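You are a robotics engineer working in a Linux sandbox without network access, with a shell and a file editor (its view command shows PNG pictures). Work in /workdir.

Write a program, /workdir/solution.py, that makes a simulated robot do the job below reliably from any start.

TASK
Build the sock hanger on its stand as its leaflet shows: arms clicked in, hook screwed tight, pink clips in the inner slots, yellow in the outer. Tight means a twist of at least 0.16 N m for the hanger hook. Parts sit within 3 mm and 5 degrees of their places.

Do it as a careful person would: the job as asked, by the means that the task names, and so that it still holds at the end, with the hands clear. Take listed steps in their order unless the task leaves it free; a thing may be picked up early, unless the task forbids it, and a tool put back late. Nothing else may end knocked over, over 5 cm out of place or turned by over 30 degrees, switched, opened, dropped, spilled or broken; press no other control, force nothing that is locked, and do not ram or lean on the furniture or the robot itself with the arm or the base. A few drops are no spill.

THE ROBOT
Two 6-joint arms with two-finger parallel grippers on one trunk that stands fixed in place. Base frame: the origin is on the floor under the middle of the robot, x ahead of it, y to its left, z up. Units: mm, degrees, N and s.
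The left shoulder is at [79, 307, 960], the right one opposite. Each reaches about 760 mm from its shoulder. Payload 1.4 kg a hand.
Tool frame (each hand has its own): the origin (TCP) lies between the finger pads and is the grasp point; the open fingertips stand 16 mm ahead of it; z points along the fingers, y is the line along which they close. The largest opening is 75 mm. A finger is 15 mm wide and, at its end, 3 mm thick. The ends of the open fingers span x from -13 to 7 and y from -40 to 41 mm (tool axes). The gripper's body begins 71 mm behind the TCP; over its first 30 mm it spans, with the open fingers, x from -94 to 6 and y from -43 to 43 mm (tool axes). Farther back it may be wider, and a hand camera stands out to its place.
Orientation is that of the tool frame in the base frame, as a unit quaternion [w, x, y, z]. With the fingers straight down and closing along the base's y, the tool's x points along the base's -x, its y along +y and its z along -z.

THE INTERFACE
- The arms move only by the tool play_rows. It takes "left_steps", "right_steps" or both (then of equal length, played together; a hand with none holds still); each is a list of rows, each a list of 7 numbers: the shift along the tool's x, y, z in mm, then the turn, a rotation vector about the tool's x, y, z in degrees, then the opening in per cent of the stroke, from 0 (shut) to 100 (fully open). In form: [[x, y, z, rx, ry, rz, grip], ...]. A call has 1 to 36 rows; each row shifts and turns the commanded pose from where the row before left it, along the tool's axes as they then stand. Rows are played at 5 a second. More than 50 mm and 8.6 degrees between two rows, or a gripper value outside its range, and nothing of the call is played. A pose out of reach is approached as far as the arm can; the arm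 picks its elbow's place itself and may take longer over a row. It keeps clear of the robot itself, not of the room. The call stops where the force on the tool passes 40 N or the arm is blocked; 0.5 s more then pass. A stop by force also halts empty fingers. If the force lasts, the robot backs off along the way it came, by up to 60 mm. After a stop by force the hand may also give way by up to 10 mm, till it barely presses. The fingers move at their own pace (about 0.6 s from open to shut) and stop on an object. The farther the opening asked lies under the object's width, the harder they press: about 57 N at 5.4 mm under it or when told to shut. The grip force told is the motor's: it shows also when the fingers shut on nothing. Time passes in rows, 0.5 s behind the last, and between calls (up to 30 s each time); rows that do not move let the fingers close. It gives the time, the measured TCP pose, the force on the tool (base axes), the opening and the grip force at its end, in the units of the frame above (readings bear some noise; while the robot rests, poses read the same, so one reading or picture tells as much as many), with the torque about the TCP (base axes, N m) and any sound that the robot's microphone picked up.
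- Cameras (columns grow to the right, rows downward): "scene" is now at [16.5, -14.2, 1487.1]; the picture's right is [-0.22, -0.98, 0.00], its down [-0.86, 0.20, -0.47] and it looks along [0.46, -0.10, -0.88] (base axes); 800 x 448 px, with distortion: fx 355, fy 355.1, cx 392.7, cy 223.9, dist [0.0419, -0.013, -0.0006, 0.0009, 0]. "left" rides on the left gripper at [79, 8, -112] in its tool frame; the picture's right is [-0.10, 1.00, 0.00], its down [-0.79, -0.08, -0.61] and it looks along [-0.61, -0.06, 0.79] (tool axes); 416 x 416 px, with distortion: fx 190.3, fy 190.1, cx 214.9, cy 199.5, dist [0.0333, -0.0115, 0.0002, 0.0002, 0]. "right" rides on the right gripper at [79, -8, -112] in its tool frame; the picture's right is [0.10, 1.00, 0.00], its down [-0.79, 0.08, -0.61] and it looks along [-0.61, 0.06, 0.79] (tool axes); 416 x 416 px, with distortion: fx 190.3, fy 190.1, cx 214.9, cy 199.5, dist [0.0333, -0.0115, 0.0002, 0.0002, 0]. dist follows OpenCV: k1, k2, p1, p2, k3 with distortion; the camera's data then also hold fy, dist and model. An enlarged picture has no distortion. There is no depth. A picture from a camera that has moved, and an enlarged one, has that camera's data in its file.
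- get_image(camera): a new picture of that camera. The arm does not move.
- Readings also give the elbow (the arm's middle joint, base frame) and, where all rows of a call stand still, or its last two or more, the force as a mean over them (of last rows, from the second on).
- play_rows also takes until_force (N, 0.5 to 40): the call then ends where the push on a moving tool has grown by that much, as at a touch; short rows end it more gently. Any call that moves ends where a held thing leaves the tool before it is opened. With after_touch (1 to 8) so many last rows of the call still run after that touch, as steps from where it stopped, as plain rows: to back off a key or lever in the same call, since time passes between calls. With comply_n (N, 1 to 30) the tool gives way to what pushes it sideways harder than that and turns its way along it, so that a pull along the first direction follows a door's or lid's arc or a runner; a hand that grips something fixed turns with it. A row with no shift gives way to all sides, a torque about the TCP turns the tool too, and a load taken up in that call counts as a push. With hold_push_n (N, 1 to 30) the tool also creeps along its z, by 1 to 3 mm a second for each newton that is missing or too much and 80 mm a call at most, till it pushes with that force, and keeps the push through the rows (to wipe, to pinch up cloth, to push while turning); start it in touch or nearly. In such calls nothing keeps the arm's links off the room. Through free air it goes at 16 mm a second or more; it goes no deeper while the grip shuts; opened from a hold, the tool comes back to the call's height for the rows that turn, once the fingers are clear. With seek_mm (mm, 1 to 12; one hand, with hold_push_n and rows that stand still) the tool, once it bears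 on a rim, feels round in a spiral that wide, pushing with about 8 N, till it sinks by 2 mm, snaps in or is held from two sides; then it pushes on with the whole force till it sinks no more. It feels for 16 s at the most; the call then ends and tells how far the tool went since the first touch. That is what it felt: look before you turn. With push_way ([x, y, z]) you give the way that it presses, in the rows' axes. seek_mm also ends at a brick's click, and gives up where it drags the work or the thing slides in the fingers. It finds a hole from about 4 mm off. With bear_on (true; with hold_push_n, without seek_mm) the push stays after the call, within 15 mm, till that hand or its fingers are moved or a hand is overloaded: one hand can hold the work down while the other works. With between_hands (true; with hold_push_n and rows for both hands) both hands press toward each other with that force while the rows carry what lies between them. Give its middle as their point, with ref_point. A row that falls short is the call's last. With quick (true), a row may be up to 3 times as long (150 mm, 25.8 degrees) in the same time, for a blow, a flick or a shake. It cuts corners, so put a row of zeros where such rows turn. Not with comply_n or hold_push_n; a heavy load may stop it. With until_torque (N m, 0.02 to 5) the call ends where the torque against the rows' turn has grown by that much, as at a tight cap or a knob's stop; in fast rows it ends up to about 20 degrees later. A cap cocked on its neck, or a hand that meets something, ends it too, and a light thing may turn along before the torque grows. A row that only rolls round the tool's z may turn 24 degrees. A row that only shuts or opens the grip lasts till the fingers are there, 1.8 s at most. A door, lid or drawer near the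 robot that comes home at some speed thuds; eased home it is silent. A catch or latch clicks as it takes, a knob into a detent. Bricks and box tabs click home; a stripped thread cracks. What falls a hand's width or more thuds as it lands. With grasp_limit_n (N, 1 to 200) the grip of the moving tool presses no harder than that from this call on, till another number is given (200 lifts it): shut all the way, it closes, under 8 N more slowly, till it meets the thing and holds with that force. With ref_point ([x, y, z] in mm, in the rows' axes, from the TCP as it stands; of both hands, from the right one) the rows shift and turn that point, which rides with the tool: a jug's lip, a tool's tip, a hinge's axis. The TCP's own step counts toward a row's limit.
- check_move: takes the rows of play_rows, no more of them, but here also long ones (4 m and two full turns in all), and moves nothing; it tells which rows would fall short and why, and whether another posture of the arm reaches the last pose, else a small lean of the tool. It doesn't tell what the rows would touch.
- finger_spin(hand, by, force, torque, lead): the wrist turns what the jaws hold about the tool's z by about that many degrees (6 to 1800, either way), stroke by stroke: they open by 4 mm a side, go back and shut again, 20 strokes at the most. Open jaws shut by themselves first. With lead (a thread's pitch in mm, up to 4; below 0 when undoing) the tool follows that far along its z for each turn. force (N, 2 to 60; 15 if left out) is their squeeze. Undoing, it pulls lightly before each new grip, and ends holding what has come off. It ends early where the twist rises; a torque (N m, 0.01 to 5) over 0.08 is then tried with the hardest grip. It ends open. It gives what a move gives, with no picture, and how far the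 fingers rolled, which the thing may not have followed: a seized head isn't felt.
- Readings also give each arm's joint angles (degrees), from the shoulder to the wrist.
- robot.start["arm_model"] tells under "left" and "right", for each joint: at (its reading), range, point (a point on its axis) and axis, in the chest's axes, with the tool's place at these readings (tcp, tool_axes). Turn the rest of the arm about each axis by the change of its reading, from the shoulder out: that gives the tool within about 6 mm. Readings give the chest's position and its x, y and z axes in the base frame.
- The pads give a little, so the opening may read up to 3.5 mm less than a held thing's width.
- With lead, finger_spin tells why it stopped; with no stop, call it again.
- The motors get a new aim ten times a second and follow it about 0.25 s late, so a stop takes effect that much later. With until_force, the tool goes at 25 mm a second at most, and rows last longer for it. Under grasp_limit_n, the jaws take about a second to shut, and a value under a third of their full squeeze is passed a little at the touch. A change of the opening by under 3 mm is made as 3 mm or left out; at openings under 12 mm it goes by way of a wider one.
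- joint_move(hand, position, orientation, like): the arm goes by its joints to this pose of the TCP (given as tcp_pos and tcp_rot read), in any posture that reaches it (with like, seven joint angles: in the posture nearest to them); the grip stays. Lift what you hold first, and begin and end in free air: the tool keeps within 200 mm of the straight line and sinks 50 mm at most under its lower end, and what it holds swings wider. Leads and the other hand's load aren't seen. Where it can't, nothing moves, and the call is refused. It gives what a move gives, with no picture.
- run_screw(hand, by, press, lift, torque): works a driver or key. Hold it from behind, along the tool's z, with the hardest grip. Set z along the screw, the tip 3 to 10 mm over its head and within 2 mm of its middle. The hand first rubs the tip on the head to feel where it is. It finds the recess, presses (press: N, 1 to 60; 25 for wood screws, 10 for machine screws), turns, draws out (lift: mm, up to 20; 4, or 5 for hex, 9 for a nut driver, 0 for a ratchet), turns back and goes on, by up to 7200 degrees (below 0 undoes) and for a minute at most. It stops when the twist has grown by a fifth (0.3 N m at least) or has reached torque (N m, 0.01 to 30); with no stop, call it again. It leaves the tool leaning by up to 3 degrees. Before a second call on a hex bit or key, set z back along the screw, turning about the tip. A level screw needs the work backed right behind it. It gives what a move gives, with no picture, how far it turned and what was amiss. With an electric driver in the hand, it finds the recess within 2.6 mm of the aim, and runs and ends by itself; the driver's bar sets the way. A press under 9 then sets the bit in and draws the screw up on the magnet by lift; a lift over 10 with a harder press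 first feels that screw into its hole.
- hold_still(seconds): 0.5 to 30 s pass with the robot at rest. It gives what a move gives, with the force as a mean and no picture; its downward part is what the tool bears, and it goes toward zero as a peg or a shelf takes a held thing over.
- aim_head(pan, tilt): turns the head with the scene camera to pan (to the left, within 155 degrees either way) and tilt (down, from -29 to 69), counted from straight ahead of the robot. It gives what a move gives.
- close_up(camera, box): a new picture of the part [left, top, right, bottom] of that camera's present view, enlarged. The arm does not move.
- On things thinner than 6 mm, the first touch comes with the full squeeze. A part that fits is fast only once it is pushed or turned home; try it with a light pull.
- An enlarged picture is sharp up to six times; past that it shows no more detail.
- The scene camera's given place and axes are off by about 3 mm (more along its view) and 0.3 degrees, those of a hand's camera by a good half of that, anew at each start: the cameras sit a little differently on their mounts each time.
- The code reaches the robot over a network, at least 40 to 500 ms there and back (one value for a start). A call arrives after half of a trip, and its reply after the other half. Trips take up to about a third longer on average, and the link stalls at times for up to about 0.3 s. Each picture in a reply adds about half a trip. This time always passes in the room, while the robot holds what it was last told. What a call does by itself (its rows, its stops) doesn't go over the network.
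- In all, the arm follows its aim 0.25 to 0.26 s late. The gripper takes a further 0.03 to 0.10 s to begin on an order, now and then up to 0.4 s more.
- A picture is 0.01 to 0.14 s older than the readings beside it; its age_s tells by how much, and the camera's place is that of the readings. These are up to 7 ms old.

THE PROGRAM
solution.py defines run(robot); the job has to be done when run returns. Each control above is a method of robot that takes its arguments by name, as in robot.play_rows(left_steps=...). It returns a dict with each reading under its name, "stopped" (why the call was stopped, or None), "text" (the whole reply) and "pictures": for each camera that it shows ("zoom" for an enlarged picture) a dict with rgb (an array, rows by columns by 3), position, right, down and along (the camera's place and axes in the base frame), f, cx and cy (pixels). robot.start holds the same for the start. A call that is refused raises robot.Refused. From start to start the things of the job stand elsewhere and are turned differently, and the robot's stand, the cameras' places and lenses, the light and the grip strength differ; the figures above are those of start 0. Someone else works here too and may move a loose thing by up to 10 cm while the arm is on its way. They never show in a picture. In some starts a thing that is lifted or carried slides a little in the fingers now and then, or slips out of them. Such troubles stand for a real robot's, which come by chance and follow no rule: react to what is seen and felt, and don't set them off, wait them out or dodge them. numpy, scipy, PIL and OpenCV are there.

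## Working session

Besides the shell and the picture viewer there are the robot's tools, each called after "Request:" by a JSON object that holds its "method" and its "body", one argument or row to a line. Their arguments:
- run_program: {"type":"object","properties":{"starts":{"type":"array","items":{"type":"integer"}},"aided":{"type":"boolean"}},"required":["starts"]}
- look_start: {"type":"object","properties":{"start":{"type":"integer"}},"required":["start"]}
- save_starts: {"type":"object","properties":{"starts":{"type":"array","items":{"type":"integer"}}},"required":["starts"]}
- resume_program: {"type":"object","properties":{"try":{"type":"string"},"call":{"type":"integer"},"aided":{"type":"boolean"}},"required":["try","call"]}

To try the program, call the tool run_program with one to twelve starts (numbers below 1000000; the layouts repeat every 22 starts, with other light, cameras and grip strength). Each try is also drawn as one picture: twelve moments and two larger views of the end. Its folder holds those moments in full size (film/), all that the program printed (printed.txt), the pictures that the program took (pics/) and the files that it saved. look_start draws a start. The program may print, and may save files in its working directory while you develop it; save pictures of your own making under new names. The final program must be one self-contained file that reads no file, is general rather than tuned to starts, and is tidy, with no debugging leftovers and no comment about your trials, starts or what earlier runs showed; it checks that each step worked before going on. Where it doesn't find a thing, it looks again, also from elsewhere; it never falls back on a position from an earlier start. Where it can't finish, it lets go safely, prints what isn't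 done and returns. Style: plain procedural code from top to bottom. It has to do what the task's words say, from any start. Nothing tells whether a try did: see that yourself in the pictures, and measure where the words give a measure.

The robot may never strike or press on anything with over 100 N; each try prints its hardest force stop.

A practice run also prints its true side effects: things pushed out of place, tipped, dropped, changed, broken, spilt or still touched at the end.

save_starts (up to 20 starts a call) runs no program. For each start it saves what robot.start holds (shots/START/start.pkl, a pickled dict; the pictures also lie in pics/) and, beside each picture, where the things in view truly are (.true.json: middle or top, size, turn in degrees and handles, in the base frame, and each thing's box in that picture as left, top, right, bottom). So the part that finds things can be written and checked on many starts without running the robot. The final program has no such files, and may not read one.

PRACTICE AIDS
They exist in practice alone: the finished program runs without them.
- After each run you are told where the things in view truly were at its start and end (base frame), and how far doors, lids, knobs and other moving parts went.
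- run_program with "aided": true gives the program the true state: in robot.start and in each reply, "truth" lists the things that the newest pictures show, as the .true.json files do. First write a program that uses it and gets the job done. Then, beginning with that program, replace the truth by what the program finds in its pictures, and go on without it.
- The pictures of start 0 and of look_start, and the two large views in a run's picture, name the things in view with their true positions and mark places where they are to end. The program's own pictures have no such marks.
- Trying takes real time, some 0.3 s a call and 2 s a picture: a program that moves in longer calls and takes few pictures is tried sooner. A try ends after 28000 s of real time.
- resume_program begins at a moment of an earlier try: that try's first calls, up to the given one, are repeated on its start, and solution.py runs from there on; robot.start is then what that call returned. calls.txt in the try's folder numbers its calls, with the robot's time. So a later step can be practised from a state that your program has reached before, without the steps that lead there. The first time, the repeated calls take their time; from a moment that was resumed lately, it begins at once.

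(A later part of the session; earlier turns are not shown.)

```bash
cd /workdir; sed -n '1,342p' runs/049_start58/log.txt | grep -v "check (\|lying\|^leaflet\|^block\|   leaflet" | sed -n '60,200p' | cut -c1-200
```

```text
   way 76 [787, 790, 815, 816, 814, 834, 872, 859] 7.0
   fit 23 in_hand l 0.87 207 [-0.53  0.24 -0.58  0.44  0.03 -0.02]
   fit 24 see_hub l 0.85 543 [-1.   -0.61 -0.71  0.16  0.06 -0.29]
   fit 25 see_hub l 0.86 491 [-1.6  -1.09 -0.15  0.17 -0.04 -0.03]
   settle 4 [-0.49  0.14 -1.1  -0.25  0.12 -0.04] 34
down l t 292.6 [475.05 -58.38 830.06] [-0.17 -1.41  0.29  0.11 -0.1  -0.17] F [-7.   7.1  1.1] op 10.6  
   play#193 into_pocket 10 l t 294.8 [474.98 -58.07 828.43]  F [ 0.9 -0.3 11.7] op 10.6  
peg 0 [23.68  1.02 -1.36]
   play#194 into_pocket 26 l t 297.0 [474.63 -57.06 824.19]  F [-10.    7.8  25.9] op 10.6  ['heard: snap']
--- call 197 real 318
301.1 arm table [281.  43. 733.] left -> pocket ('arm', 5)   -31 40 [6.1, 1.2, 6.1]
   way 16 [861, 910, 918, 922, 920, 913, 884, 804] 2.0
   fit 26 find l 0.9 371 [ 1.64 -1.07  0.11  0.07  0.35 -0.1 ]
   fit 27 find l 0.9 323 [ 0.15  0.68 -0.43 -0.18 -0.1   0.07]
   fit 28 in_hand l 0.88 151 [-0.16  0.42  0.59 -0.12 -0.12 -0.17]
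   way 95 [790, 815, 861, 886, 885, 903, 893] 7.0
Setback: a part slipped out of the left hand
   way 5 [912, 914, 915, 916, 914, 912, 972] 0.0
survey [('arm', [305.0, 100.0, 732.0], 90), ('arm', [279.0, 238.0, 737.0], 0), ('arm', [466.0, 185.0, 733.0], 5), ('hook', [652.0, 205.0, 740.0], 101)] 12 built 3 twist 0.3
cost 9.7
330.3 fetch arm [305. 100. 732.] 90 left -> [369. 256. 836.] 58 [56.  2.  4.] [ 0.   -0.81] [-0.54 -0.5 ]
   way 21 [1009, 939, 916, 914, 914, 915, 918, 859, 779] 2.0
   fit 29 find l 0.9 334 [ 2.36 -1.86  0.32  0.14  0.    0.13]
   fit 30 find l 0.89 328 [ 0.83 -0.09  0.01 -0.15 -0.16 -0.11]
   fit 31 in_hand l 0.92 151 [-0.05 -0.01 -0.22  0.15  0.03  0.1 ]
   way 84 [767, 800, 791, 807, 826, 830, 814, 822] 6.0
   fit 32 in_hand l 0.86 152 [-0.11  0.07 -0.02 -0.2  -0.03 -0.08]
   way 11 [822, 902, 913, 903, 917, 911, 911, 917, 929, 962] 2.0
survey [('arm', [514.0, 275.0, 729.0], 179), ('arm', [279.0, 238.0, 737.0], 0), ('arm', [466.0, 185.0, 733.0], 5), ('hook', [652.0, 205.0, 740.0], 101)] 12 built 3 twist 0.3
cost 40.0
385.1 fetch arm [514. 275. 729.] 179 left -> [570. 234. 748.] 104 [21. -0.  3.] [ 0.   -0.98] [ 0.97 -0.21]
   way 21 [1010, 933, 921, 926, 924, 916, 853, 773] 3.0
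   fit 33 find l 0.76 264 [-2.03 -0.55  0.68  0.18  0.03  0.01]
   fit 34 find l 0.8 246 [-0.39  0.24  0.64  1.73  0.11  0.07]
   fit 35 in_hand l 0.88 223 [-0.62 -0.   -0.39 -0.66 -0.27  0.57]
   way 38 [777, 782, 793, 791, 797, 786, 782] 2.0
   fit 36 in_hand l 0.93 244 [-0.68 -0.23  0.38  0.82 -1.04 -0.13]
   play#269 release  l t 421.9 [543.   190.62 757.86]  F [ 5.8 -1.8 -3.8] op 30.2  ["left hand out of reach, approached as far as the arm can: row 3 (row 3: the arm can't take that pose from this post
   way 1036 [757, 818, 899, 924, 930, 932, 932, 928, 922, 957] 1003.0
Setback: the left hand met something on its way
   way 4 [931, 991] 0.0
survey [('arm', [279.0, 238.0, 737.0], 0), ('arm', [466.0, 185.0, 733.0], 5), ('arm', [578.0, 207.0, 729.0], 90), ('hook', [652.0, 205.0, 740.0], 101)] 12 built 3 twist -5.9
cost 12.4
438.5 fetch arm [578. 207. 729.] 90 left -> [446. 284. 761.] 28 [56. -1.  4.] [ 0.   -0.98] [-0.88 -0.32]
   way 21 [1007, 937, 904, 915, 918, 914, 904, 857, 777] 2.0
   fit 37 find l 0.94 348 [-1.59  2.05 -2.12 -0.36 -0.1   0.32]
   fit 38 find l 0.88 338 [-0.06 -0.41  0.57  0.39  0.05 -0.34]
   fit 39 in_hand l 0.91 217 [-0.63 -0.33 -0.24  0.43  0.01  0.03]
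   way 57 [780, 782, 791, 808, 805, 809, 793, 784, 783] 2.0
   fit 40 in_hand l 0.82 217 [ 0.11  0.34 -0.12  0.07 -0.11 -0.11]
   way 19 [772, 852, 907, 914, 905, 910, 932, 1010] 3.0
survey [('arm', [279.0, 238.0, 737.0], 0), ('arm', [459.0, 265.0, 729.0], 180), ('arm', [466.0, 185.0, 733.0], 5), ('hook', [652.0, 205.0, 740.0], 101)] 12 built 3 twist -5.9
cost 40.0
490.4 fetch arm [459. 265. 729.] 180 left -> [570. 234. 748.] 104 [21. -0.  3.] [ 0.   -0.98] [ 0.97 -0.21]
   way 21 [1008, 933, 917, 919, 917, 893, 813] 3.0
   fit 41 find l 0.77 265 [-2.37 -0.29  0.42  0.87 -0.04 -0.13]
   fit 42 find l 0.78 246 [-0.59  0.72  0.12  1.66 -0.18 -0.08]
   fit 43 in_hand l 0.89 223 [-0.29  0.46  0.97  0.47 -0.18 -0.69]
   way 39 [778, 785, 798, 796, 803, 792] 2.0
   fit 44 in_hand l 0.8 225 [ 0.02 -0.04  0.96 -0.35  0.73  0.14]
   play#332 release  l t 526.2 [543.14 179.25 757.93]  F [ 4.2 -3.5 -2.9] op 30.2  ['the left forearm leant on something, up to 12 N']
   way 1028 [757, 818, 899, 924, 928, 929, 928, 925, 919, 977] 1003.0
survey [('arm', [280.0, 238.0, 738.0], 0), ('arm', [576.0, 208.0, 730.0], 180), ('arm', [466.0, 183.0, 733.0], 5), ('hook', [652.0, 205.0, 740.0], 101)] 12 built 3 twist -5.9
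cost 41.0
535.9 fetch arm [576. 208. 730.] 180 left -> [570. 234. 748.] 104 [21. -0.  3.] [ 0.   -0.98] [ 0.97 -0.21]
   way 21 [1010, 933, 926, 936, 939, 935, 924, 907, 833] 3.0
   fit 45 find l 0.91 260 [-2.32  0.18  1.14  4.43 -0.45  0.39]
   fit 46 find l 0.83 272 [-0.13  1.68  0.3  -0.03  0.18 -0.39]
   fit 47 in_hand l 0.92 223 [-1.19  0.47 -0.7  -0.88 -0.9  -0.74]
   way 40 [780, 782, 791, 787, 792, 782, 800] 2.0
   fit 48 in_hand l 0.86 222 [ 0.23 -0.02  0.17 -0.36  0.59  0.21]
   way 1023 [762, 823, 904, 910, 913, 913, 910, 906, 942] 1003.0
survey [('arm', [280.0, 238.0, 738.0], 0), ('arm', [466.0, 183.0, 733.0], 5), ('arm', [564.0, 192.0, 729.0], 180), ('hook', [652.0, 205.0, 740.0], 101)] 12 built 3 twist -5.9
cost 40.0
585.1 fetch arm [564. 192. 729.] 180 left -> [570. 234. 748.] 104 [21. -0.  3.] [ 0.   -0.98] [ 0.97 -0.21]
   way 21 [1010, 933, 926, 936, 939, 934, 922, 892, 813] 3.0
   fit 49 find l 0.73 262 [-1.95 -0.36  0.74 -0.65 -0.06  0.15]
   fit 50 find l 0.83 246 [-0.38 -0.31  0.77  3.13  0.07  0.04]
   fit 51 in_hand l 0.93 224 [ 0.02  0.36  0.86 -0.8  -0.38 -0.46]
   way 39 [778, 782, 792, 788, 793, 782, 798] 2.0
   fit 52 in_hand l 0.87 224 [ 0.08  0.02  0.25 -0.42  0.34  0.1 ]
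   way 1023 [760, 821, 901, 907, 910, 910, 908, 904, 920, 1010] 1003.0
survey [('arm', [282.0, 242.0, 733.0], 6), ('arm', [466.0, 183.0, 733.0], 5), ('arm', [571.0, 217.0, 729.0], 180), ('hook', [652.0, 205.0, 740.0], 101)] 12 built 3 twist -5.8
cost 40.0
634.6 fetch arm [571. 217. 729.] 180 left -> [570. 234. 748.] 104 [21. -0.  2.] [ 0.   -0.98] [ 0.97 -0.21]
   way 21 [1006, 933, 926, 936, 940, 936, 925, 909, 833] 3.0
   fit 53 find l 0.84 260 [-1.97 -0.72  0.38  2.16 -0.23  0.26]
   fit 54 find l 0.84 247 [-0.16  1.9   0.55  1.8  -0.26 -0.1 ]
   fit 55 in_hand l 0.91 224 [-0.76  0.44 -0.51  0.13 -0.23 -0.73]
   way 41 [777, 780, 789, 784, 789, 777, 793] 2.0
   fit 56 in_hand l 0.79 222 [ 0.07 -0.01  0.37 -0.32  0.43  0.16]
   play#420 release  l t 674.9 [540.57 180.44 760.13]  F [-6.6  8.9  4. ] op 30.2  ['the left forearm leant on something, up to 10 N']
   way 1023 [760, 820, 901, 907, 910, 911, 909, 904, 920, 1010] 1003.0
survey [('arm', [280.0, 238.0, 738.0], 0), ('arm', [466.0, 183.0, 733.0], 5), ('arm', [569.0, 209.0, 729.0], 180), ('hook', [652.0, 205.0, 740.0], 101)] 12 built 3 twist -5.9
cost 39.9
684.2 fetch arm [569. 209. 729.] 180 left -> [570. 234. 748.] 104 [21. -0.  2.] [ 0.   -0.98] [ 0.97 -0.21]
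   way 21 [1009, 933, 926, 937, 939, 934, 922, 892, 813] 3.0
   fit 57 find l 0.8 259 [-1.05  0.33  0.23  1.7  -0.05  0.22]
   fit 58 find l 0.81 247 [-0.36  0.78  0.54  1.71 -0.05 -0.1 ]
   fit 59 in_hand l 0.91 222 [-0.23  0.37 -1.24 -0.02 -0.23 -0.56]
   way 39 [777, 780, 790, 786, 791, 781, 797] 2.0
   fit 60 in_hand l 0.82 222 [ 0.12  0.01  0.18 -0.14  0.4   0.14]
   play#450 release  l t 723.7 [543.32 181.38 759.08]  F [ 4.5 -3.5 -1.5] op 30.2  ['the left forearm leant on something, up to 7 N']
   way 1024 [759, 819, 900, 906, 909, 909, 907, 903, 919, 999] 1003.0
survey [('arm', [280.0, 238.0, 738.0], 0), ('arm', [566.0, 196.0, 729.0], 180), ('arm', [466.0, 183.0, 733.0], 5), ('hook', [652.0, 205.0, 740.0], 101)] 12 built 3 twist -5.9
cost 40.0
733.6 fetch arm [566. 196. 729.] 180 left -> [570. 234. 748.] 104 [21. -0.  3.] [ 0.   -0.98] [ 0.97 -0.21]
   way 21 [1011, 933, 926, 937, 939, 934, 922, 892, 813] 3.0
   fit 61 find l 0.9 258 [-1.38  1.51  0.37  4.57 -0.52  0.12]
   fit 62 find l 0.91 248 [-0.4   0.29  0.78 -0.92  0.13 -0.08]
   fit 63 in_hand l 0.96 224 [-1.21  0.46 -0.81 -1.16 -0.03 -0.63]
   way 38 [776, 778, 788, 784, 789, 779, 796] 2.0
   fit 64 in_hand l 0.87 222 [ 0.19 -0.    0.18 -0.28  0.49  0.14]
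   way 44 [761, 841, 902, 907, 909, 909, 906, 902, 961] 1003.0
   arrival 5.2
survey [('arm', [280.0, 238.0, 738.0], 0), ('arm', [466.0, 183.0, 733.0], 5), ('arm', [573.0, 208.0, 729.0], 180), ('hook', [652.0, 205.0, 740.0], 101)] 12 built 3 twist -5.9
cost 41.0
783.5 fetch arm [573. 208. 729.] 180 left -> [570. 234. 748.] 104 [21. -0.  3.] [ 0.   -0.98] [ 0.97 -0.21]
   way 21 [1008, 933, 926, 937, 940, 935, 924, 907, 833] 3.0
   fit 65 find l 0.75 264 [-1.79  0.21  0.43  0.48 -0.02 -0.1 ]
   fit 66 find l 0.82 244 [0.39 1.51 0.63 1.71 0.21 0.02]
   fit 67 in_hand l 0.9 224 [-0.32  0.51  1.66 -1.47  0.34 -0.71]
   way 41 [778, 806, 791, 787, 793, 782, 798] 2.0
   fit 68 in_hand l 0.88 224 [ 0.06 -0.03  0.6  -0.25  0.61  0.19]
   way 44 [761, 841, 903, 907, 909, 908, 905, 901, 981] 1003.0
   arrival 6.2
survey [('arm', [280.0, 238.0, 738.0], 0), ('arm', [570.0, 222.0, 729.0], 180), ('arm', [466.0, 183.0, 733.0], 5), ('hook', [652.0, 205.0, 740.0], 101)] 12 built 3 twist -5.9
cost 40.0
831.4 fetch arm [570. 222. 729.] 180 left -> [570. 234. 748.] 104 [21. -0.  3.] [ 0.   -0.98] [ 0.97 -0.21]
   way 21 [1011, 933, 926, 937, 940, 936, 926, 909, 833] 3.0
   fit 69 find l 0.85 260 [-2.04 -0.58  0.4   2.95 -0.14  0.44]
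   fit 70 find l 0.86 247 [ 0.13  2.01  0.74  1.27 -0.32 -0.21]
   fit 71 in_hand l 0.88 224 [-0.25  0.07  0.14 -0.44  0.02  0.3 ]
   way 40 [775, 803, 787, 782, 787, 798, 790] 2.0
   fit 72 in_hand l 0.87 223 [-0.67 -0.14  0.65  0.94 -0.73 -0.11]
   play#541 release  l t 872.4 [545.88 179.64 766.34]  F [ 5.7  0.1 -2.7] op 30.2  ['the left forearm leant on something, up to 24 N']
   way 1030 [766, 827, 907, 914, 919, 921, 920, 916, 908, 966] 1003.0
   arrival 12.1
survey [('arm', [280.0, 238.0, 738.0], 0), ('arm', [466.0, 183.0, 733.0], 5), ('arm', [587.0, 202.0, 728.0], 180), ('hook', [652.0, 205.0, 740.0], 101)] 12 built 3 twist -6.3
```

```bash
cd /workdir; wc -l src/*; cat src/10_geom.py src/20_shape.py src/25_kit.py
```

```text
   202 src/10_geom.py
   180 src/20_shape.py
    69 src/25_kit.py
   119 src/30_fit.py
   173 src/40_move.py
   114 src/50_start.py
   149 src/55_world.py
   300 src/60_survey.py
   293 src/70_plan.py
   201 src/75_carry.py
   494 src/80_build.py
  2294 total
import functools
import heapq
import itertools

import cv2
import numpy as np
from scipy.optimize import least_squares
from scipy.spatial import ConvexHull
from scipy.spatial.transform import Rotation

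HANDS = ("left", "right")
SIDE = {"left": 1, "right": -1}
UP = np.array([0.0, 0.0, 1.0])
EYE = np.eye(4)


# ---------------------------------------------------------------- frames

def rot(vector):
    return cv2.Rodrigues(np.radians(np.asarray(vector, float)))[0]


def rotvec(frame):
    return np.degrees(Rotation.from_matrix(frame[:3, :3]).as_rotvec())


def pose(place=(0, 0, 0), turn=(0, 0, 0)):
    """A 4 x 4 frame from a place and a rotation vector (degrees) or matrix."""
    frame = np.eye(4)
    frame[:3, 3] = place
    frame[:3, :3] = turn if np.ndim(turn) == 2 else rot(turn)
    return frame


def spin(angle, place=(0, 0, 0)):
    return pose(place, (0, 0, angle))


def inv(frame):
    return pose(-frame[:3, :3].T @ frame[:3, 3], frame[:3, :3].T)


def apply(frame, points):
    return np.asarray(points, float) @ frame[:3, :3].T + frame[:3, 3]


def nudged(frame, step):
    return frame @ pose(step[:3], step[3:6])


def between(first, second):
    """The step (shift and turn, in the first frame's axes) from one frame to the other."""
    step = inv(first) @ second
    return np.r_[step[:3, 3], rotvec(step)]


def raised(frame, height):
    return pose((0, 0, height)) @ frame


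def backed(tool, distance):
    """A tool's pose drawn up by a distance, in the plane between its fingers."""
    return pose(unit(UP - tool[:3, 1] * tool[2, 1]) * distance) @ tool


def swung(frame, axis, angle):
    """A frame turned clockwise about the upright through a point."""
    return spin(-angle, axis) @ pose(-axis) @ frame


def size(vector):
    return float(np.linalg.norm(vector))


def unit(vector):
    return np.asarray(vector, float) / size(vector)


def bearing(vector):
    return float(np.degrees(np.arctan2(vector[1], vector[0])))


def turn_onto(way, goal):
    """The least turn that takes one direction onto another."""
    axis = np.cross(way, goal)
    return unit(axis if size(axis) > 1e-6 else (1, 0, 0)) * np.degrees(np.arctan2(size(axis), np.dot(way, goal)))


def lean(frame):
    return float(np.degrees(np.arccos(np.clip(frame[2, 2], -1, 1))))


def wrap(angle, period=360):
    return (angle + period / 2) % period - period / 2


def tool_pose(place, heading, tilt):
    """Fingers down, leaning by tilt toward the heading; the camera trails behind them."""
    return pose(place, rot((0, 0, heading)) @ rot((0, -tilt, 0)) @ np.diag([-1.0, 1, -1]))


# ---------------------------------------------------------------- the robot's arms

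JOINT_LOW = np.array([-148, -88, 28, -88, 2, -118.0])
JOINT_HIGH = np.array([173, 118, 175, 88, 178, 118.0])
FLANGE = pose((-44, 0, -166.3), np.diag([-1.0, 1, -1]))


def shoulder(hand):
    return np.array([60, 300 * SIDE[hand], 960.0])


def links(hand, q):
    """The frames of the six joints and of the tool."""
    s = SIDE[hand]
    frames = [spin(-s * q[0], shoulder(hand))]
    for place, turn in (((20, 0, 0), (0, q[1], 0)), ((0, 0, 264), (0, q[2] - 90, 0)),
                        ((245, 0, 60), (0, q[3] - 90, 0)), ((0, 0, -74), (s * (q[4] - 90), 0, 0)),
                        ((0, 0, 0), (0, 0, s * q[5]))):
        frames.append(frames[-1] @ pose(place, turn))
    return frames + [frames[-1] @ FLANGE]


def joints_for(hand, tool, longest=None):
    """The joint angles for one pose or many. Out of reach, the elbow's angle falls below its limit;
    with longest, the wrist is drawn in to that distance from the shoulder instead."""
    s = SIDE[hand]
    wrist = tool @ inv(FLANGE)
    x, y, z = np.moveaxis(wrist[..., :3, 3] - shoulder(hand), -1, 0)
    swing = np.arctan2(y, x)
    ahead = wrist[..., 0, :3] * np.cos(swing)[..., None] + wrist[..., 1, :3] * np.sin(swing)[..., None]
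    aside = wrist[..., 1, :3] * np.cos(swing)[..., None] - wrist[..., 0, :3] * np.sin(swing)[..., None]
    pitch = np.arctan2(ahead[..., 2], wrist[..., 2, 2])
    out, up = np.hypot(x, y) - 20 + 74 * np.sin(pitch), z + 74 * np.cos(pitch)
    upper, fore = 264, np.hypot(245, 60)
    span = np.clip(np.hypot(out, up), 30, longest or upper + fore - 1e-6)
    short = 0 if longest else np.maximum(0, np.hypot(out, up) - span) / 50
    q2 = np.arctan2(out, up) - np.arccos((upper ** 2 + span ** 2 - fore ** 2) / (2 * upper * span))
    q3 = np.arccos((span ** 2 - upper ** 2 - fore ** 2) / (2 * upper * fore)) + np.arctan2(60, 245)
    return np.degrees(np.stack([-s * swing, q2, q3 - short, pitch - q2 - q3 + np.pi,
                                np.pi / 2 - s * np.arcsin(np.clip(aside[..., 2], -1, 1)),
                                s * np.arctan2(aside[..., 0], aside[..., 1])], -1))


def sag(hand, q):
    """How far the arm's own weight bends its joints."""
    frames = links(hand, q)
    masses = [(1.2, apply(frames[1], (0, 0, 140))), (1.0, apply(frames[2], (130, 0, 50))),
              (0.4, apply(frames[3], (0, 0, -50))), (0.8, apply(frames[5], (0, 0, -60)))]
    bends = np.zeros(6)
    for j, axis, softness in ((1, 1, 0.04), (2, 1, 0.06), (3, 1, 0.53), (4, 0, 1.5 * SIDE[hand])):
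        arm = sum(mass * (place - frames[j][:3, 3]) for mass, place in masses[j - 1:]) * 0.00981
        bends[j] = softness * (arm[0] * frames[j][1, axis] - arm[1] * frames[j][0, axis])
    return bends


def read_pose(reply, hand):
    w, x, y, z = reply[hand + "_tcp_rot"]
    return pose(reply[hand + "_tcp_pos"], Rotation.from_quat([x, y, z, w]).as_matrix())


# ---------------------------------------------------------------- cameras

def camera_pose(picture):
    u, _, v = np.linalg.svd(np.array([picture["right"], picture["down"], picture["along"]], float).T)
    return pose(picture["position"], u @ v)


def pixels(picture, points):
    """Where points, given in the camera's frame, show in the picture."""
    points = np.atleast_2d(points)
    x, y = points[:, 0] / points[:, 2], points[:, 1] / points[:, 2]
    if "dist" in picture:
        k1, k2, p1, p2, k3 = picture["dist"]
        r = np.minimum(x * x + y * y, 2.5)
        g = 1 + k1 * r + k2 * r * r + k3 * r ** 3
        x, y = x * g + 2 * p1 * x * y + p2 * (r + 2 * x * x), y * g + p1 * (r + 2 * y * y) + 2 * p2 * x * y
    return np.c_[picture["f"] * x + picture["cx"], picture.get("fy", picture["f"]) * y + picture["cy"]]


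def rays(picture, spots):
    """Directions, in the camera's frame, through spots of the picture."""
    lens = np.array([[picture["f"], 0, picture["cx"]], [0, picture.get("fy", picture["f"]), picture["cy"]], [0, 0, 1.0]])
    flat = cv2.undistortPoints(np.array(spots, float).reshape(-1, 1, 2), lens, np.array(picture.get("dist", [0] * 5), float))
    return np.c_[flat[:, 0], np.ones(len(flat))]


def on_level(picture, spots, height):
    """The places at a height that show at spots of a picture; "eye" is its camera's frame."""
    eye = picture["eye"]
    ways = rays(picture, spots) @ eye[:3, :3].T
    return eye[:3, 3] + ways * ((height - eye[2, 3]) / np.minimum(ways[:, 2:], -0.01))


def spots_of(picture, places):
    """The pixels of a picture, or of its border, at which places of the base frame show."""
    points = apply(inv(picture["eye"]), places).clip((-np.inf, -np.inf, 1), None)
    return np.round(pixels(picture, points)).clip(0, np.array(picture["rgb"].shape[1::-1]) - 1).astype(int)


def shades_at(picture, spots):
    return picture["rgb"][spots[:, 1], spots[:, 0]] + 1.0

# ---------------------------------------------------------------- shapes
# A shape is (edges, solids). A row of edges holds a point, the edge's direction, the normals
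# of its two faces and whether these belong to one curved face. A solid is a set of half spaces.

def solid(points):
    return np.unique(ConvexHull(np.asarray(points, float)).equations.round(5), axis=0)


def column(outline, bottom, top):
    return [(x, y, z) for x, y in outline for z in (bottom, top)]


def circle(radius, count=48):
    angle = np.arange(count) * 2 * np.pi / count
    return np.c_[radius * np.cos(angle), radius * np.sin(angle)]


def oblong(x0, x1, y0, y1):
    return [(x0, y0), (x1, y0), (x1, y1), (x0, y1)]


def edge(start, end, first, second, curved=False):
    start, end = np.array(start, float), np.array(end, float)
    count = max(1, round(size(end - start) / 1.2))
    return [[*(start + (end - start) * (i + 0.5) / count), *unit(end - start), *first, *second, curved]
            for i in range(count)]


def prism(outline, bottom, top, lid=True, foot=True, sides=True):
    corners = np.array(outline, float)
    runs = np.roll(corners, -1, 0) - corners
    normals = [unit((run[1], -run[0], 0)) for run in runs]
    rows = []
    for i, (a, b) in enumerate(zip(corners, corners + runs)):
        if lid:
            rows += edge((*a, top), (*b, top), UP, normals[i])
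        if foot:
            rows += edge((*a, bottom), (*b, bottom), -UP, normals[i])
        if sides:
            rows += edge((*a, bottom), (*a, top), normals[i - 1], normals[i], normals[i - 1] @ normals[i] > 0.85)
    return np.array(rows)


def slab(outline, bottom, top, **which):
    return prism(outline, bottom, top, **which), [solid(column(outline, bottom, top))]


def drum(radius, bottom, top, count=48, **which):
    return prism(circle(radius, count), bottom, top, **which), [solid(column(circle(radius, 16), bottom, top))]


def placed(shape, frame):
    edges = shape[0].copy()
    edges[:, :3] = apply(frame, edges[:, :3])
    for k in (3, 6, 9):
        edges[:, k:k + 3] = edges[:, k:k + 3] @ frame[:3, :3].T
    back = inv(frame)
    return edges, [s @ back for s in shape[1]]


def joined(*shapes):
    return np.vstack([s[0] for s in shapes]), [part for s in shapes for part in s[1]]


def hub_shape():
    """Origin: the middle of the hub's top face; the pockets lie at multiples of 60 degrees."""
    mouth = prism(oblong(14.8, 33.3, -6.35, 6.35), -1, 0, foot=False, sides=False)
    mouth[:, 9:12] = UP
    return joined(drum(38, -17.7, 0, 96), drum(12, 0, 9.7, foot=False), drum(3, 9.7, 20.5, 24, foot=False, lid=False),
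                  *[placed((mouth, []), spin(60 * k)) for k in range(6)])


def stand_shape():
    return joined(drum(42, -89.3, -81.4, 96), drum(32.5, -26.6, -17.7, 64, lid=False),
                  drum(12, -81.4, -26.6, lid=False, foot=False))


def arm_shape():
    """Origin: on the hub's axis, level with the bar's underside; x runs outward."""
    def slot(x):
        return [(x - 11, -6), (x - 11, -12), (x - 5.5, -12), (x - 2.55, -7), (x - 2.55, 2.55), (x + 2.55, 2.55),
                (x + 2.55, -7), (x + 5.5, -12), (x + 11, -12)]
    outline = ([(15, -6)] + slot(76) + [(87, -6)] + slot(125)
               + [(136, 9), (114, 9), (114, 6), (87, 6), (87, 9), (65, 9), (65, 6), (15, 6)])
    peg, point = oblong(15, 33, -6, 6), oblong(16.5, 31.5, -4.5, 4.5)
    edges = np.vstack([prism(outline, 0, 9), prism(peg, -8.7, 0, lid=False, foot=False),
                       prism(point, -10.3, 0, lid=False, sides=False)])
    solids = [solid(column(oblong(15, 73.4, -6, 6), 0, 9)), solid(column(oblong(78.6, 122.4, -6, 6), 0, 9)),
              solid(column(peg, -8.7, 0) + column(point, -10.3, 0))]
    for x in (76, 125):
        solids.append(solid(column(oblong(x - 11, x + 11, 2.55, 9), 0, 9)))
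        solids += [solid(column([(x + s * 11, -12), (x + s * 5.5, -12), (x + s * 2.55, -7), (x + s * 2.55, 9),
                                 (x + s * 11, 9)], 0, 9)) for s in (1, -1)]
    return edges, solids


def bevel(radius, bottom, top):
    """The upper rim of a chamfer."""
    rim = prism(circle(radius, 32), bottom, top, foot=False, sides=False)
    rim[:, 9:12] = (rim[:, 9:12] + UP) / np.sqrt(2)
    return rim, [solid(column(circle(radius, 16), bottom, top))]


def hook_shape():
    """Origin: the middle of the collar's underside; the open side of the loop faces x."""
    bore = prism(circle(5.5, 32), 0, 1, lid=False, sides=False)
    bore[:, 9:12] = -UP
    parts = [drum(18.95, 0, 12.5), bevel(15.45, 12.5, 15.9), (bore, [])]
    for a, b in zip(WIRE, WIRE[1:]):
        way = unit(b - a)
        parts.append(placed(drum(4, 0, size(b - a), 16, lid=False, foot=False),
                            pose(a, np.c_[np.cross((0, 1, 0), way), (0, 1, 0), way])))
    return joined(*parts)


def clip_shape():
    """Origin: the middle of the head's underside; x runs along the crossbar."""
    outline = [(1.7, -47.4), (0.3, -53), (0.3, -74), (3.85, -74), (6.2, -62.5), (5.75, -49.4), (8.85, -23.4), (6.1, -23.4)]
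    edges = prism(outline, -4.85, 4.85)
    solids = [solid(column(part, -4.85, 4.85)) for part in ([outline[0]] + outline[5:], outline[:6])]
    leg = placed((edges[(edges[:, 0] > 1.69) | (edges[:, 1] < -73.9)], solids), pose(turn=(90, 0, 0)))
    return joined(drum(6.5, 0, 10.7, 32), bevel(5, 10.7, 12.25), drum(1.8, -19.6, 0, 16, lid=False, foot=False),
                  slab(oblong(-8.6, 8.6, -2.5, 2.5), -23.9, -19.6), leg, placed(leg, spin(180)))


def block_shape():
    """Origin: the middle of the underside; the holes stand in two rows along y."""
    mouth = prism(oblong(-8.65, 8.65, -5.8, 5.8), 29, 30, foot=False, sides=False)
    mouth[:, 9:12] = UP
    return joined(slab(oblong(-40, 40, -130, 130), 0, 30), *[placed((mouth, []), pose((*hole[:2, 3], 0))) for hole in HOLES])


def depth_in(points, solids):
    """How far each point is outside of the solids; inside it is below zero."""
    return np.min([(points @ planes[:, :3].T + planes[:, 3]).max(1) for planes in solids], axis=0)


def cloud(shape, gap):
    """Points spread through a shape's bulk."""
    corners = shape[0][:, :3]
    grid = np.stack(np.meshgrid(*[np.linspace(a + 0.2, b - 0.2, int((b - a) / gap) + 2)
                                  for a, b in zip(corners.min(0), corners.max(0))]), -1).reshape(-1, 3)
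    return grid[depth_in(grid, shape[1]) < 0]


def hand_parts(opening):
    """The corners of the two fingers, the gripper's body, its motor and its camera, in the tool's frame."""
    outline = [(5.5, 16, 2.8), (-6, 16, 2.8), (6, -11, 8), (-30, -11, 8), (8, -62, 26), (-90, -62, 26), (-75, -45, 18)]
    fingers = [[(x, s * (opening / 2 + y), z) for x, z, thick in outline for y in (0, thick)] for s in (1, -1)]
    return fingers + [column(oblong(-94, 8, -45, 45), -100, -62), column(circle(36, 12) - (44, 0), -200, -100),
                      apply(pose((79, 0, -112), (0, -37.7, 0)), column(oblong(-15, 15, -23, 23), -28, 2)),
                      column(oblong(-8, 79, -12, 12), -140, -130)]


def skin(corners, gap):
    """Points spread over the faces of a convex body."""
    corners, points = np.array(corners, float), []
    for a, b, c in corners[ConvexHull(corners).simplices]:
        n = int(2 * max(size(b - a), size(c - a), size(c - b)) / gap) + 1
        points += [a + (b - a) * i / n + (c - a) * j / n for i in range(n + 1) for j in range(n + 1 - i)]
    points = np.array(points)
    return np.vstack([corners, points[np.unique(np.round(points / gap), axis=0, return_index=True)[1]]])


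def fingertip_shape(opening):
    """The fingertips' outline as the hand's own camera sees it."""
    line = np.array([(-17.2, 0.06, 3.2), (-5.9, 0.12, 16), (5.1, 0.12, 15.65), (5.1, 2.8, 15.45), (5.1, 7.5, -10.8)])
    lines = [(line + (0, opening / 2, 0)) * (1, s, 1) for s in (1, -1)]
    return np.array([row for line in lines for a, b in zip(line, line[1:]) for row in edge(a, b, UP, -UP)]), []


WIRE = np.array([(0, 0, 16), (0, 0, 26), (-1.9, 0, 31)]
                + [(18 * np.cos(a), 0, 54 + 18 * np.sin(a)) for a in np.radians(np.linspace(223, -3, 11))])
HOLES = [pose((x, y, 80.5)) for x in (-22, 22) for y in range(-110, 111, 44)]
LEAFLET_FACE = pose(turn=(60, 0, 0))
LEAFLET = placed(slab(oblong(-210, 210, 0, 297), -1, 0, foot=False, sides=False), LEAFLET_FACE)
LEAFLET_POINTS = apply(LEAFLET_FACE, np.stack(np.meshgrid(np.arange(-216, 217, 4), np.arange(0, 305, 4), [0]), -1).reshape(-1, 3))
HUB, STAND, ARM, HOOK, CLIP, BLOCK = hub_shape(), stand_shape(), arm_shape(), hook_shape(), clip_shape(), block_shape()



# ---------------------------------------------------------------- the parts of the kit
# rests: a part's frames over a spot of the table, one for each way in which it can lie there.
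# grips: the tool's frames in the part's frame, by heading and tilt; fine tells which leave the part untouched.
# stretches: spots where an odd grip or a fingertip can move a part that lies awkwardly; it is thin across its axis "long".

TABLE, HUB_TOP = 720.0, 809.5
TILTS = np.arange(-160, 161, 5)
ODD_THICK, ODD_WIDE = (3, 17), 30


def resting(shape, middle, up, height=0):
    frame = pose(turn=turn_onto(up, UP)) @ pose(-np.array(middle))
    return raised(frame, height - apply(frame, shape[0][:, :3])[:, 2].min())


def part(shape, middle, ups, gap=1.6):
    return dict(shape=shape, bulk=cloud(shape, gap), points=cloud(shape, 2.2 * gap), middle=np.array(middle, float),
                rests=[resting(shape, middle, up[:3], *up[3:]) for up in ups])


def tumbled(kit, axis, rolls):
    """A part's frames where it has fallen on other things, with its long axis sloping or lifted off the table."""
    slopes = [(slope, 0) for slope in range(-60, 61, 12)] + list(itertools.product(range(-24, 25, 12), (15, 30, 45, 100)))
    return [resting(kit["shape"], kit["middle"], np.roll(rot((roll, 0, 0)) @ rot((0, slope, 0)) @ UP, axis), height)
            for roll in rolls for slope, height in slopes]


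def pinch(spot, heading, tilt):
    """The tool's pose with the fingertips' middle on a spot, but no part of them over 5.5 mm below it."""
    tool = tool_pose(spot, heading, tilt) @ pose((0, 0, -12))
    return raised(tool, max(0, spot[2] - 5.5 - apply(tool, [(5.5, 0, 16), (-6, 0, 16)])[:, 2].min()))


def untouched(points, tools, width, margin=0):
    """For each of the tool's poses, whether the hand, opened so wide, is clear of some points."""
    solids = [solid(corners) for corners in hand_parts(width)]
    return np.array([min(depth_in(p, solids[:2]).min(), depth_in(p, solids[2:]).min() - 4) > margin
                     for p in (apply(inv(tool), points) for tool in tools)], bool)


def grips(shape, spot, headings, thick, wide):
    """Grips on a spot where the part is so thick; the fingers come so wide apart."""
    frames = np.array([[pinch(spot, heading, tilt) for tilt in TILTS] for heading in headings])
    return dict(grips=frames, fine=np.array([untouched(shape[0][::4, :3], row, thick + 0.8) for row in frames]),
                spot=np.array(spot, float), thick=(thick - 4, thick + 1.5), wide=wide)


def squared(kind, grip):
    """An odd grip as it is once the part has turned its flat sides to the pads."""
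    across = grip[:3, 1] * (1 - KIT[kind]["long"])
    pad = apply(grip, (0, 0, 12))
    return pose(pad, turn_onto(grip[:3, 1], across if kind == "hook" else across * (abs(across) == abs(across).max()))) @ pose(-pad) @ grip


KIT = dict(arm=dict(part(ARM, (75, 0, 0), [(0, 0, 1, 7.2), (-0.098, 0, 1), (0, 0, -1), (0, 1, 0), (0, -1, 0)]),
                    **grips(ARM, (27, 0, 8.3), (0, 180), 12, 28),
                    stretches=[(x, 0, 4.5) for x in (21, 40, 56, 84, 100, 118, 131)], long=EYE[0, :3]),
           hook=dict(part(HOOK, (0, 0, 10), [(0, 0, 1), (0.29, -0.94, -0.19), (0.29, 0.94, -0.19)]),
                     **grips(HOOK, (0, 0, 8.2), range(0, 360, 10), 38, 64), stretches=[(0, 0, 6), (0, 0, 71.5)], long=EYE[0, :3]),
           pink=dict(part(CLIP, (0, 0, -30), [(0, 1, -0.02), (1, 0, -0.07)]),
                     **grips(CLIP, (0, 0, 8.2), range(0, 360, 5), 13, 28), stretches=[(0, 0, z) for z in (5, -38, -52, -66)], long=UP),
           block=part(BLOCK, (0, 0, 0), [(0, 0, 1)], 3.5))
KIT["yellow"] = KIT["pink"]
FALLEN = dict(arm=tumbled(KIT["arm"], 0, range(0, 360, 45)), hook=tumbled(KIT["hook"], 2, range(0, 360, 30)),
              pink=tumbled(KIT["pink"], 2, range(0, 180, 45)), yellow=tumbled(KIT["pink"], 2, range(0, 180, 45)))
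COUNTS = dict(arm=6, hook=1, pink=6, yellow=6)
HUB_POINTS = cloud(joined(HUB, STAND), 1.8)
```

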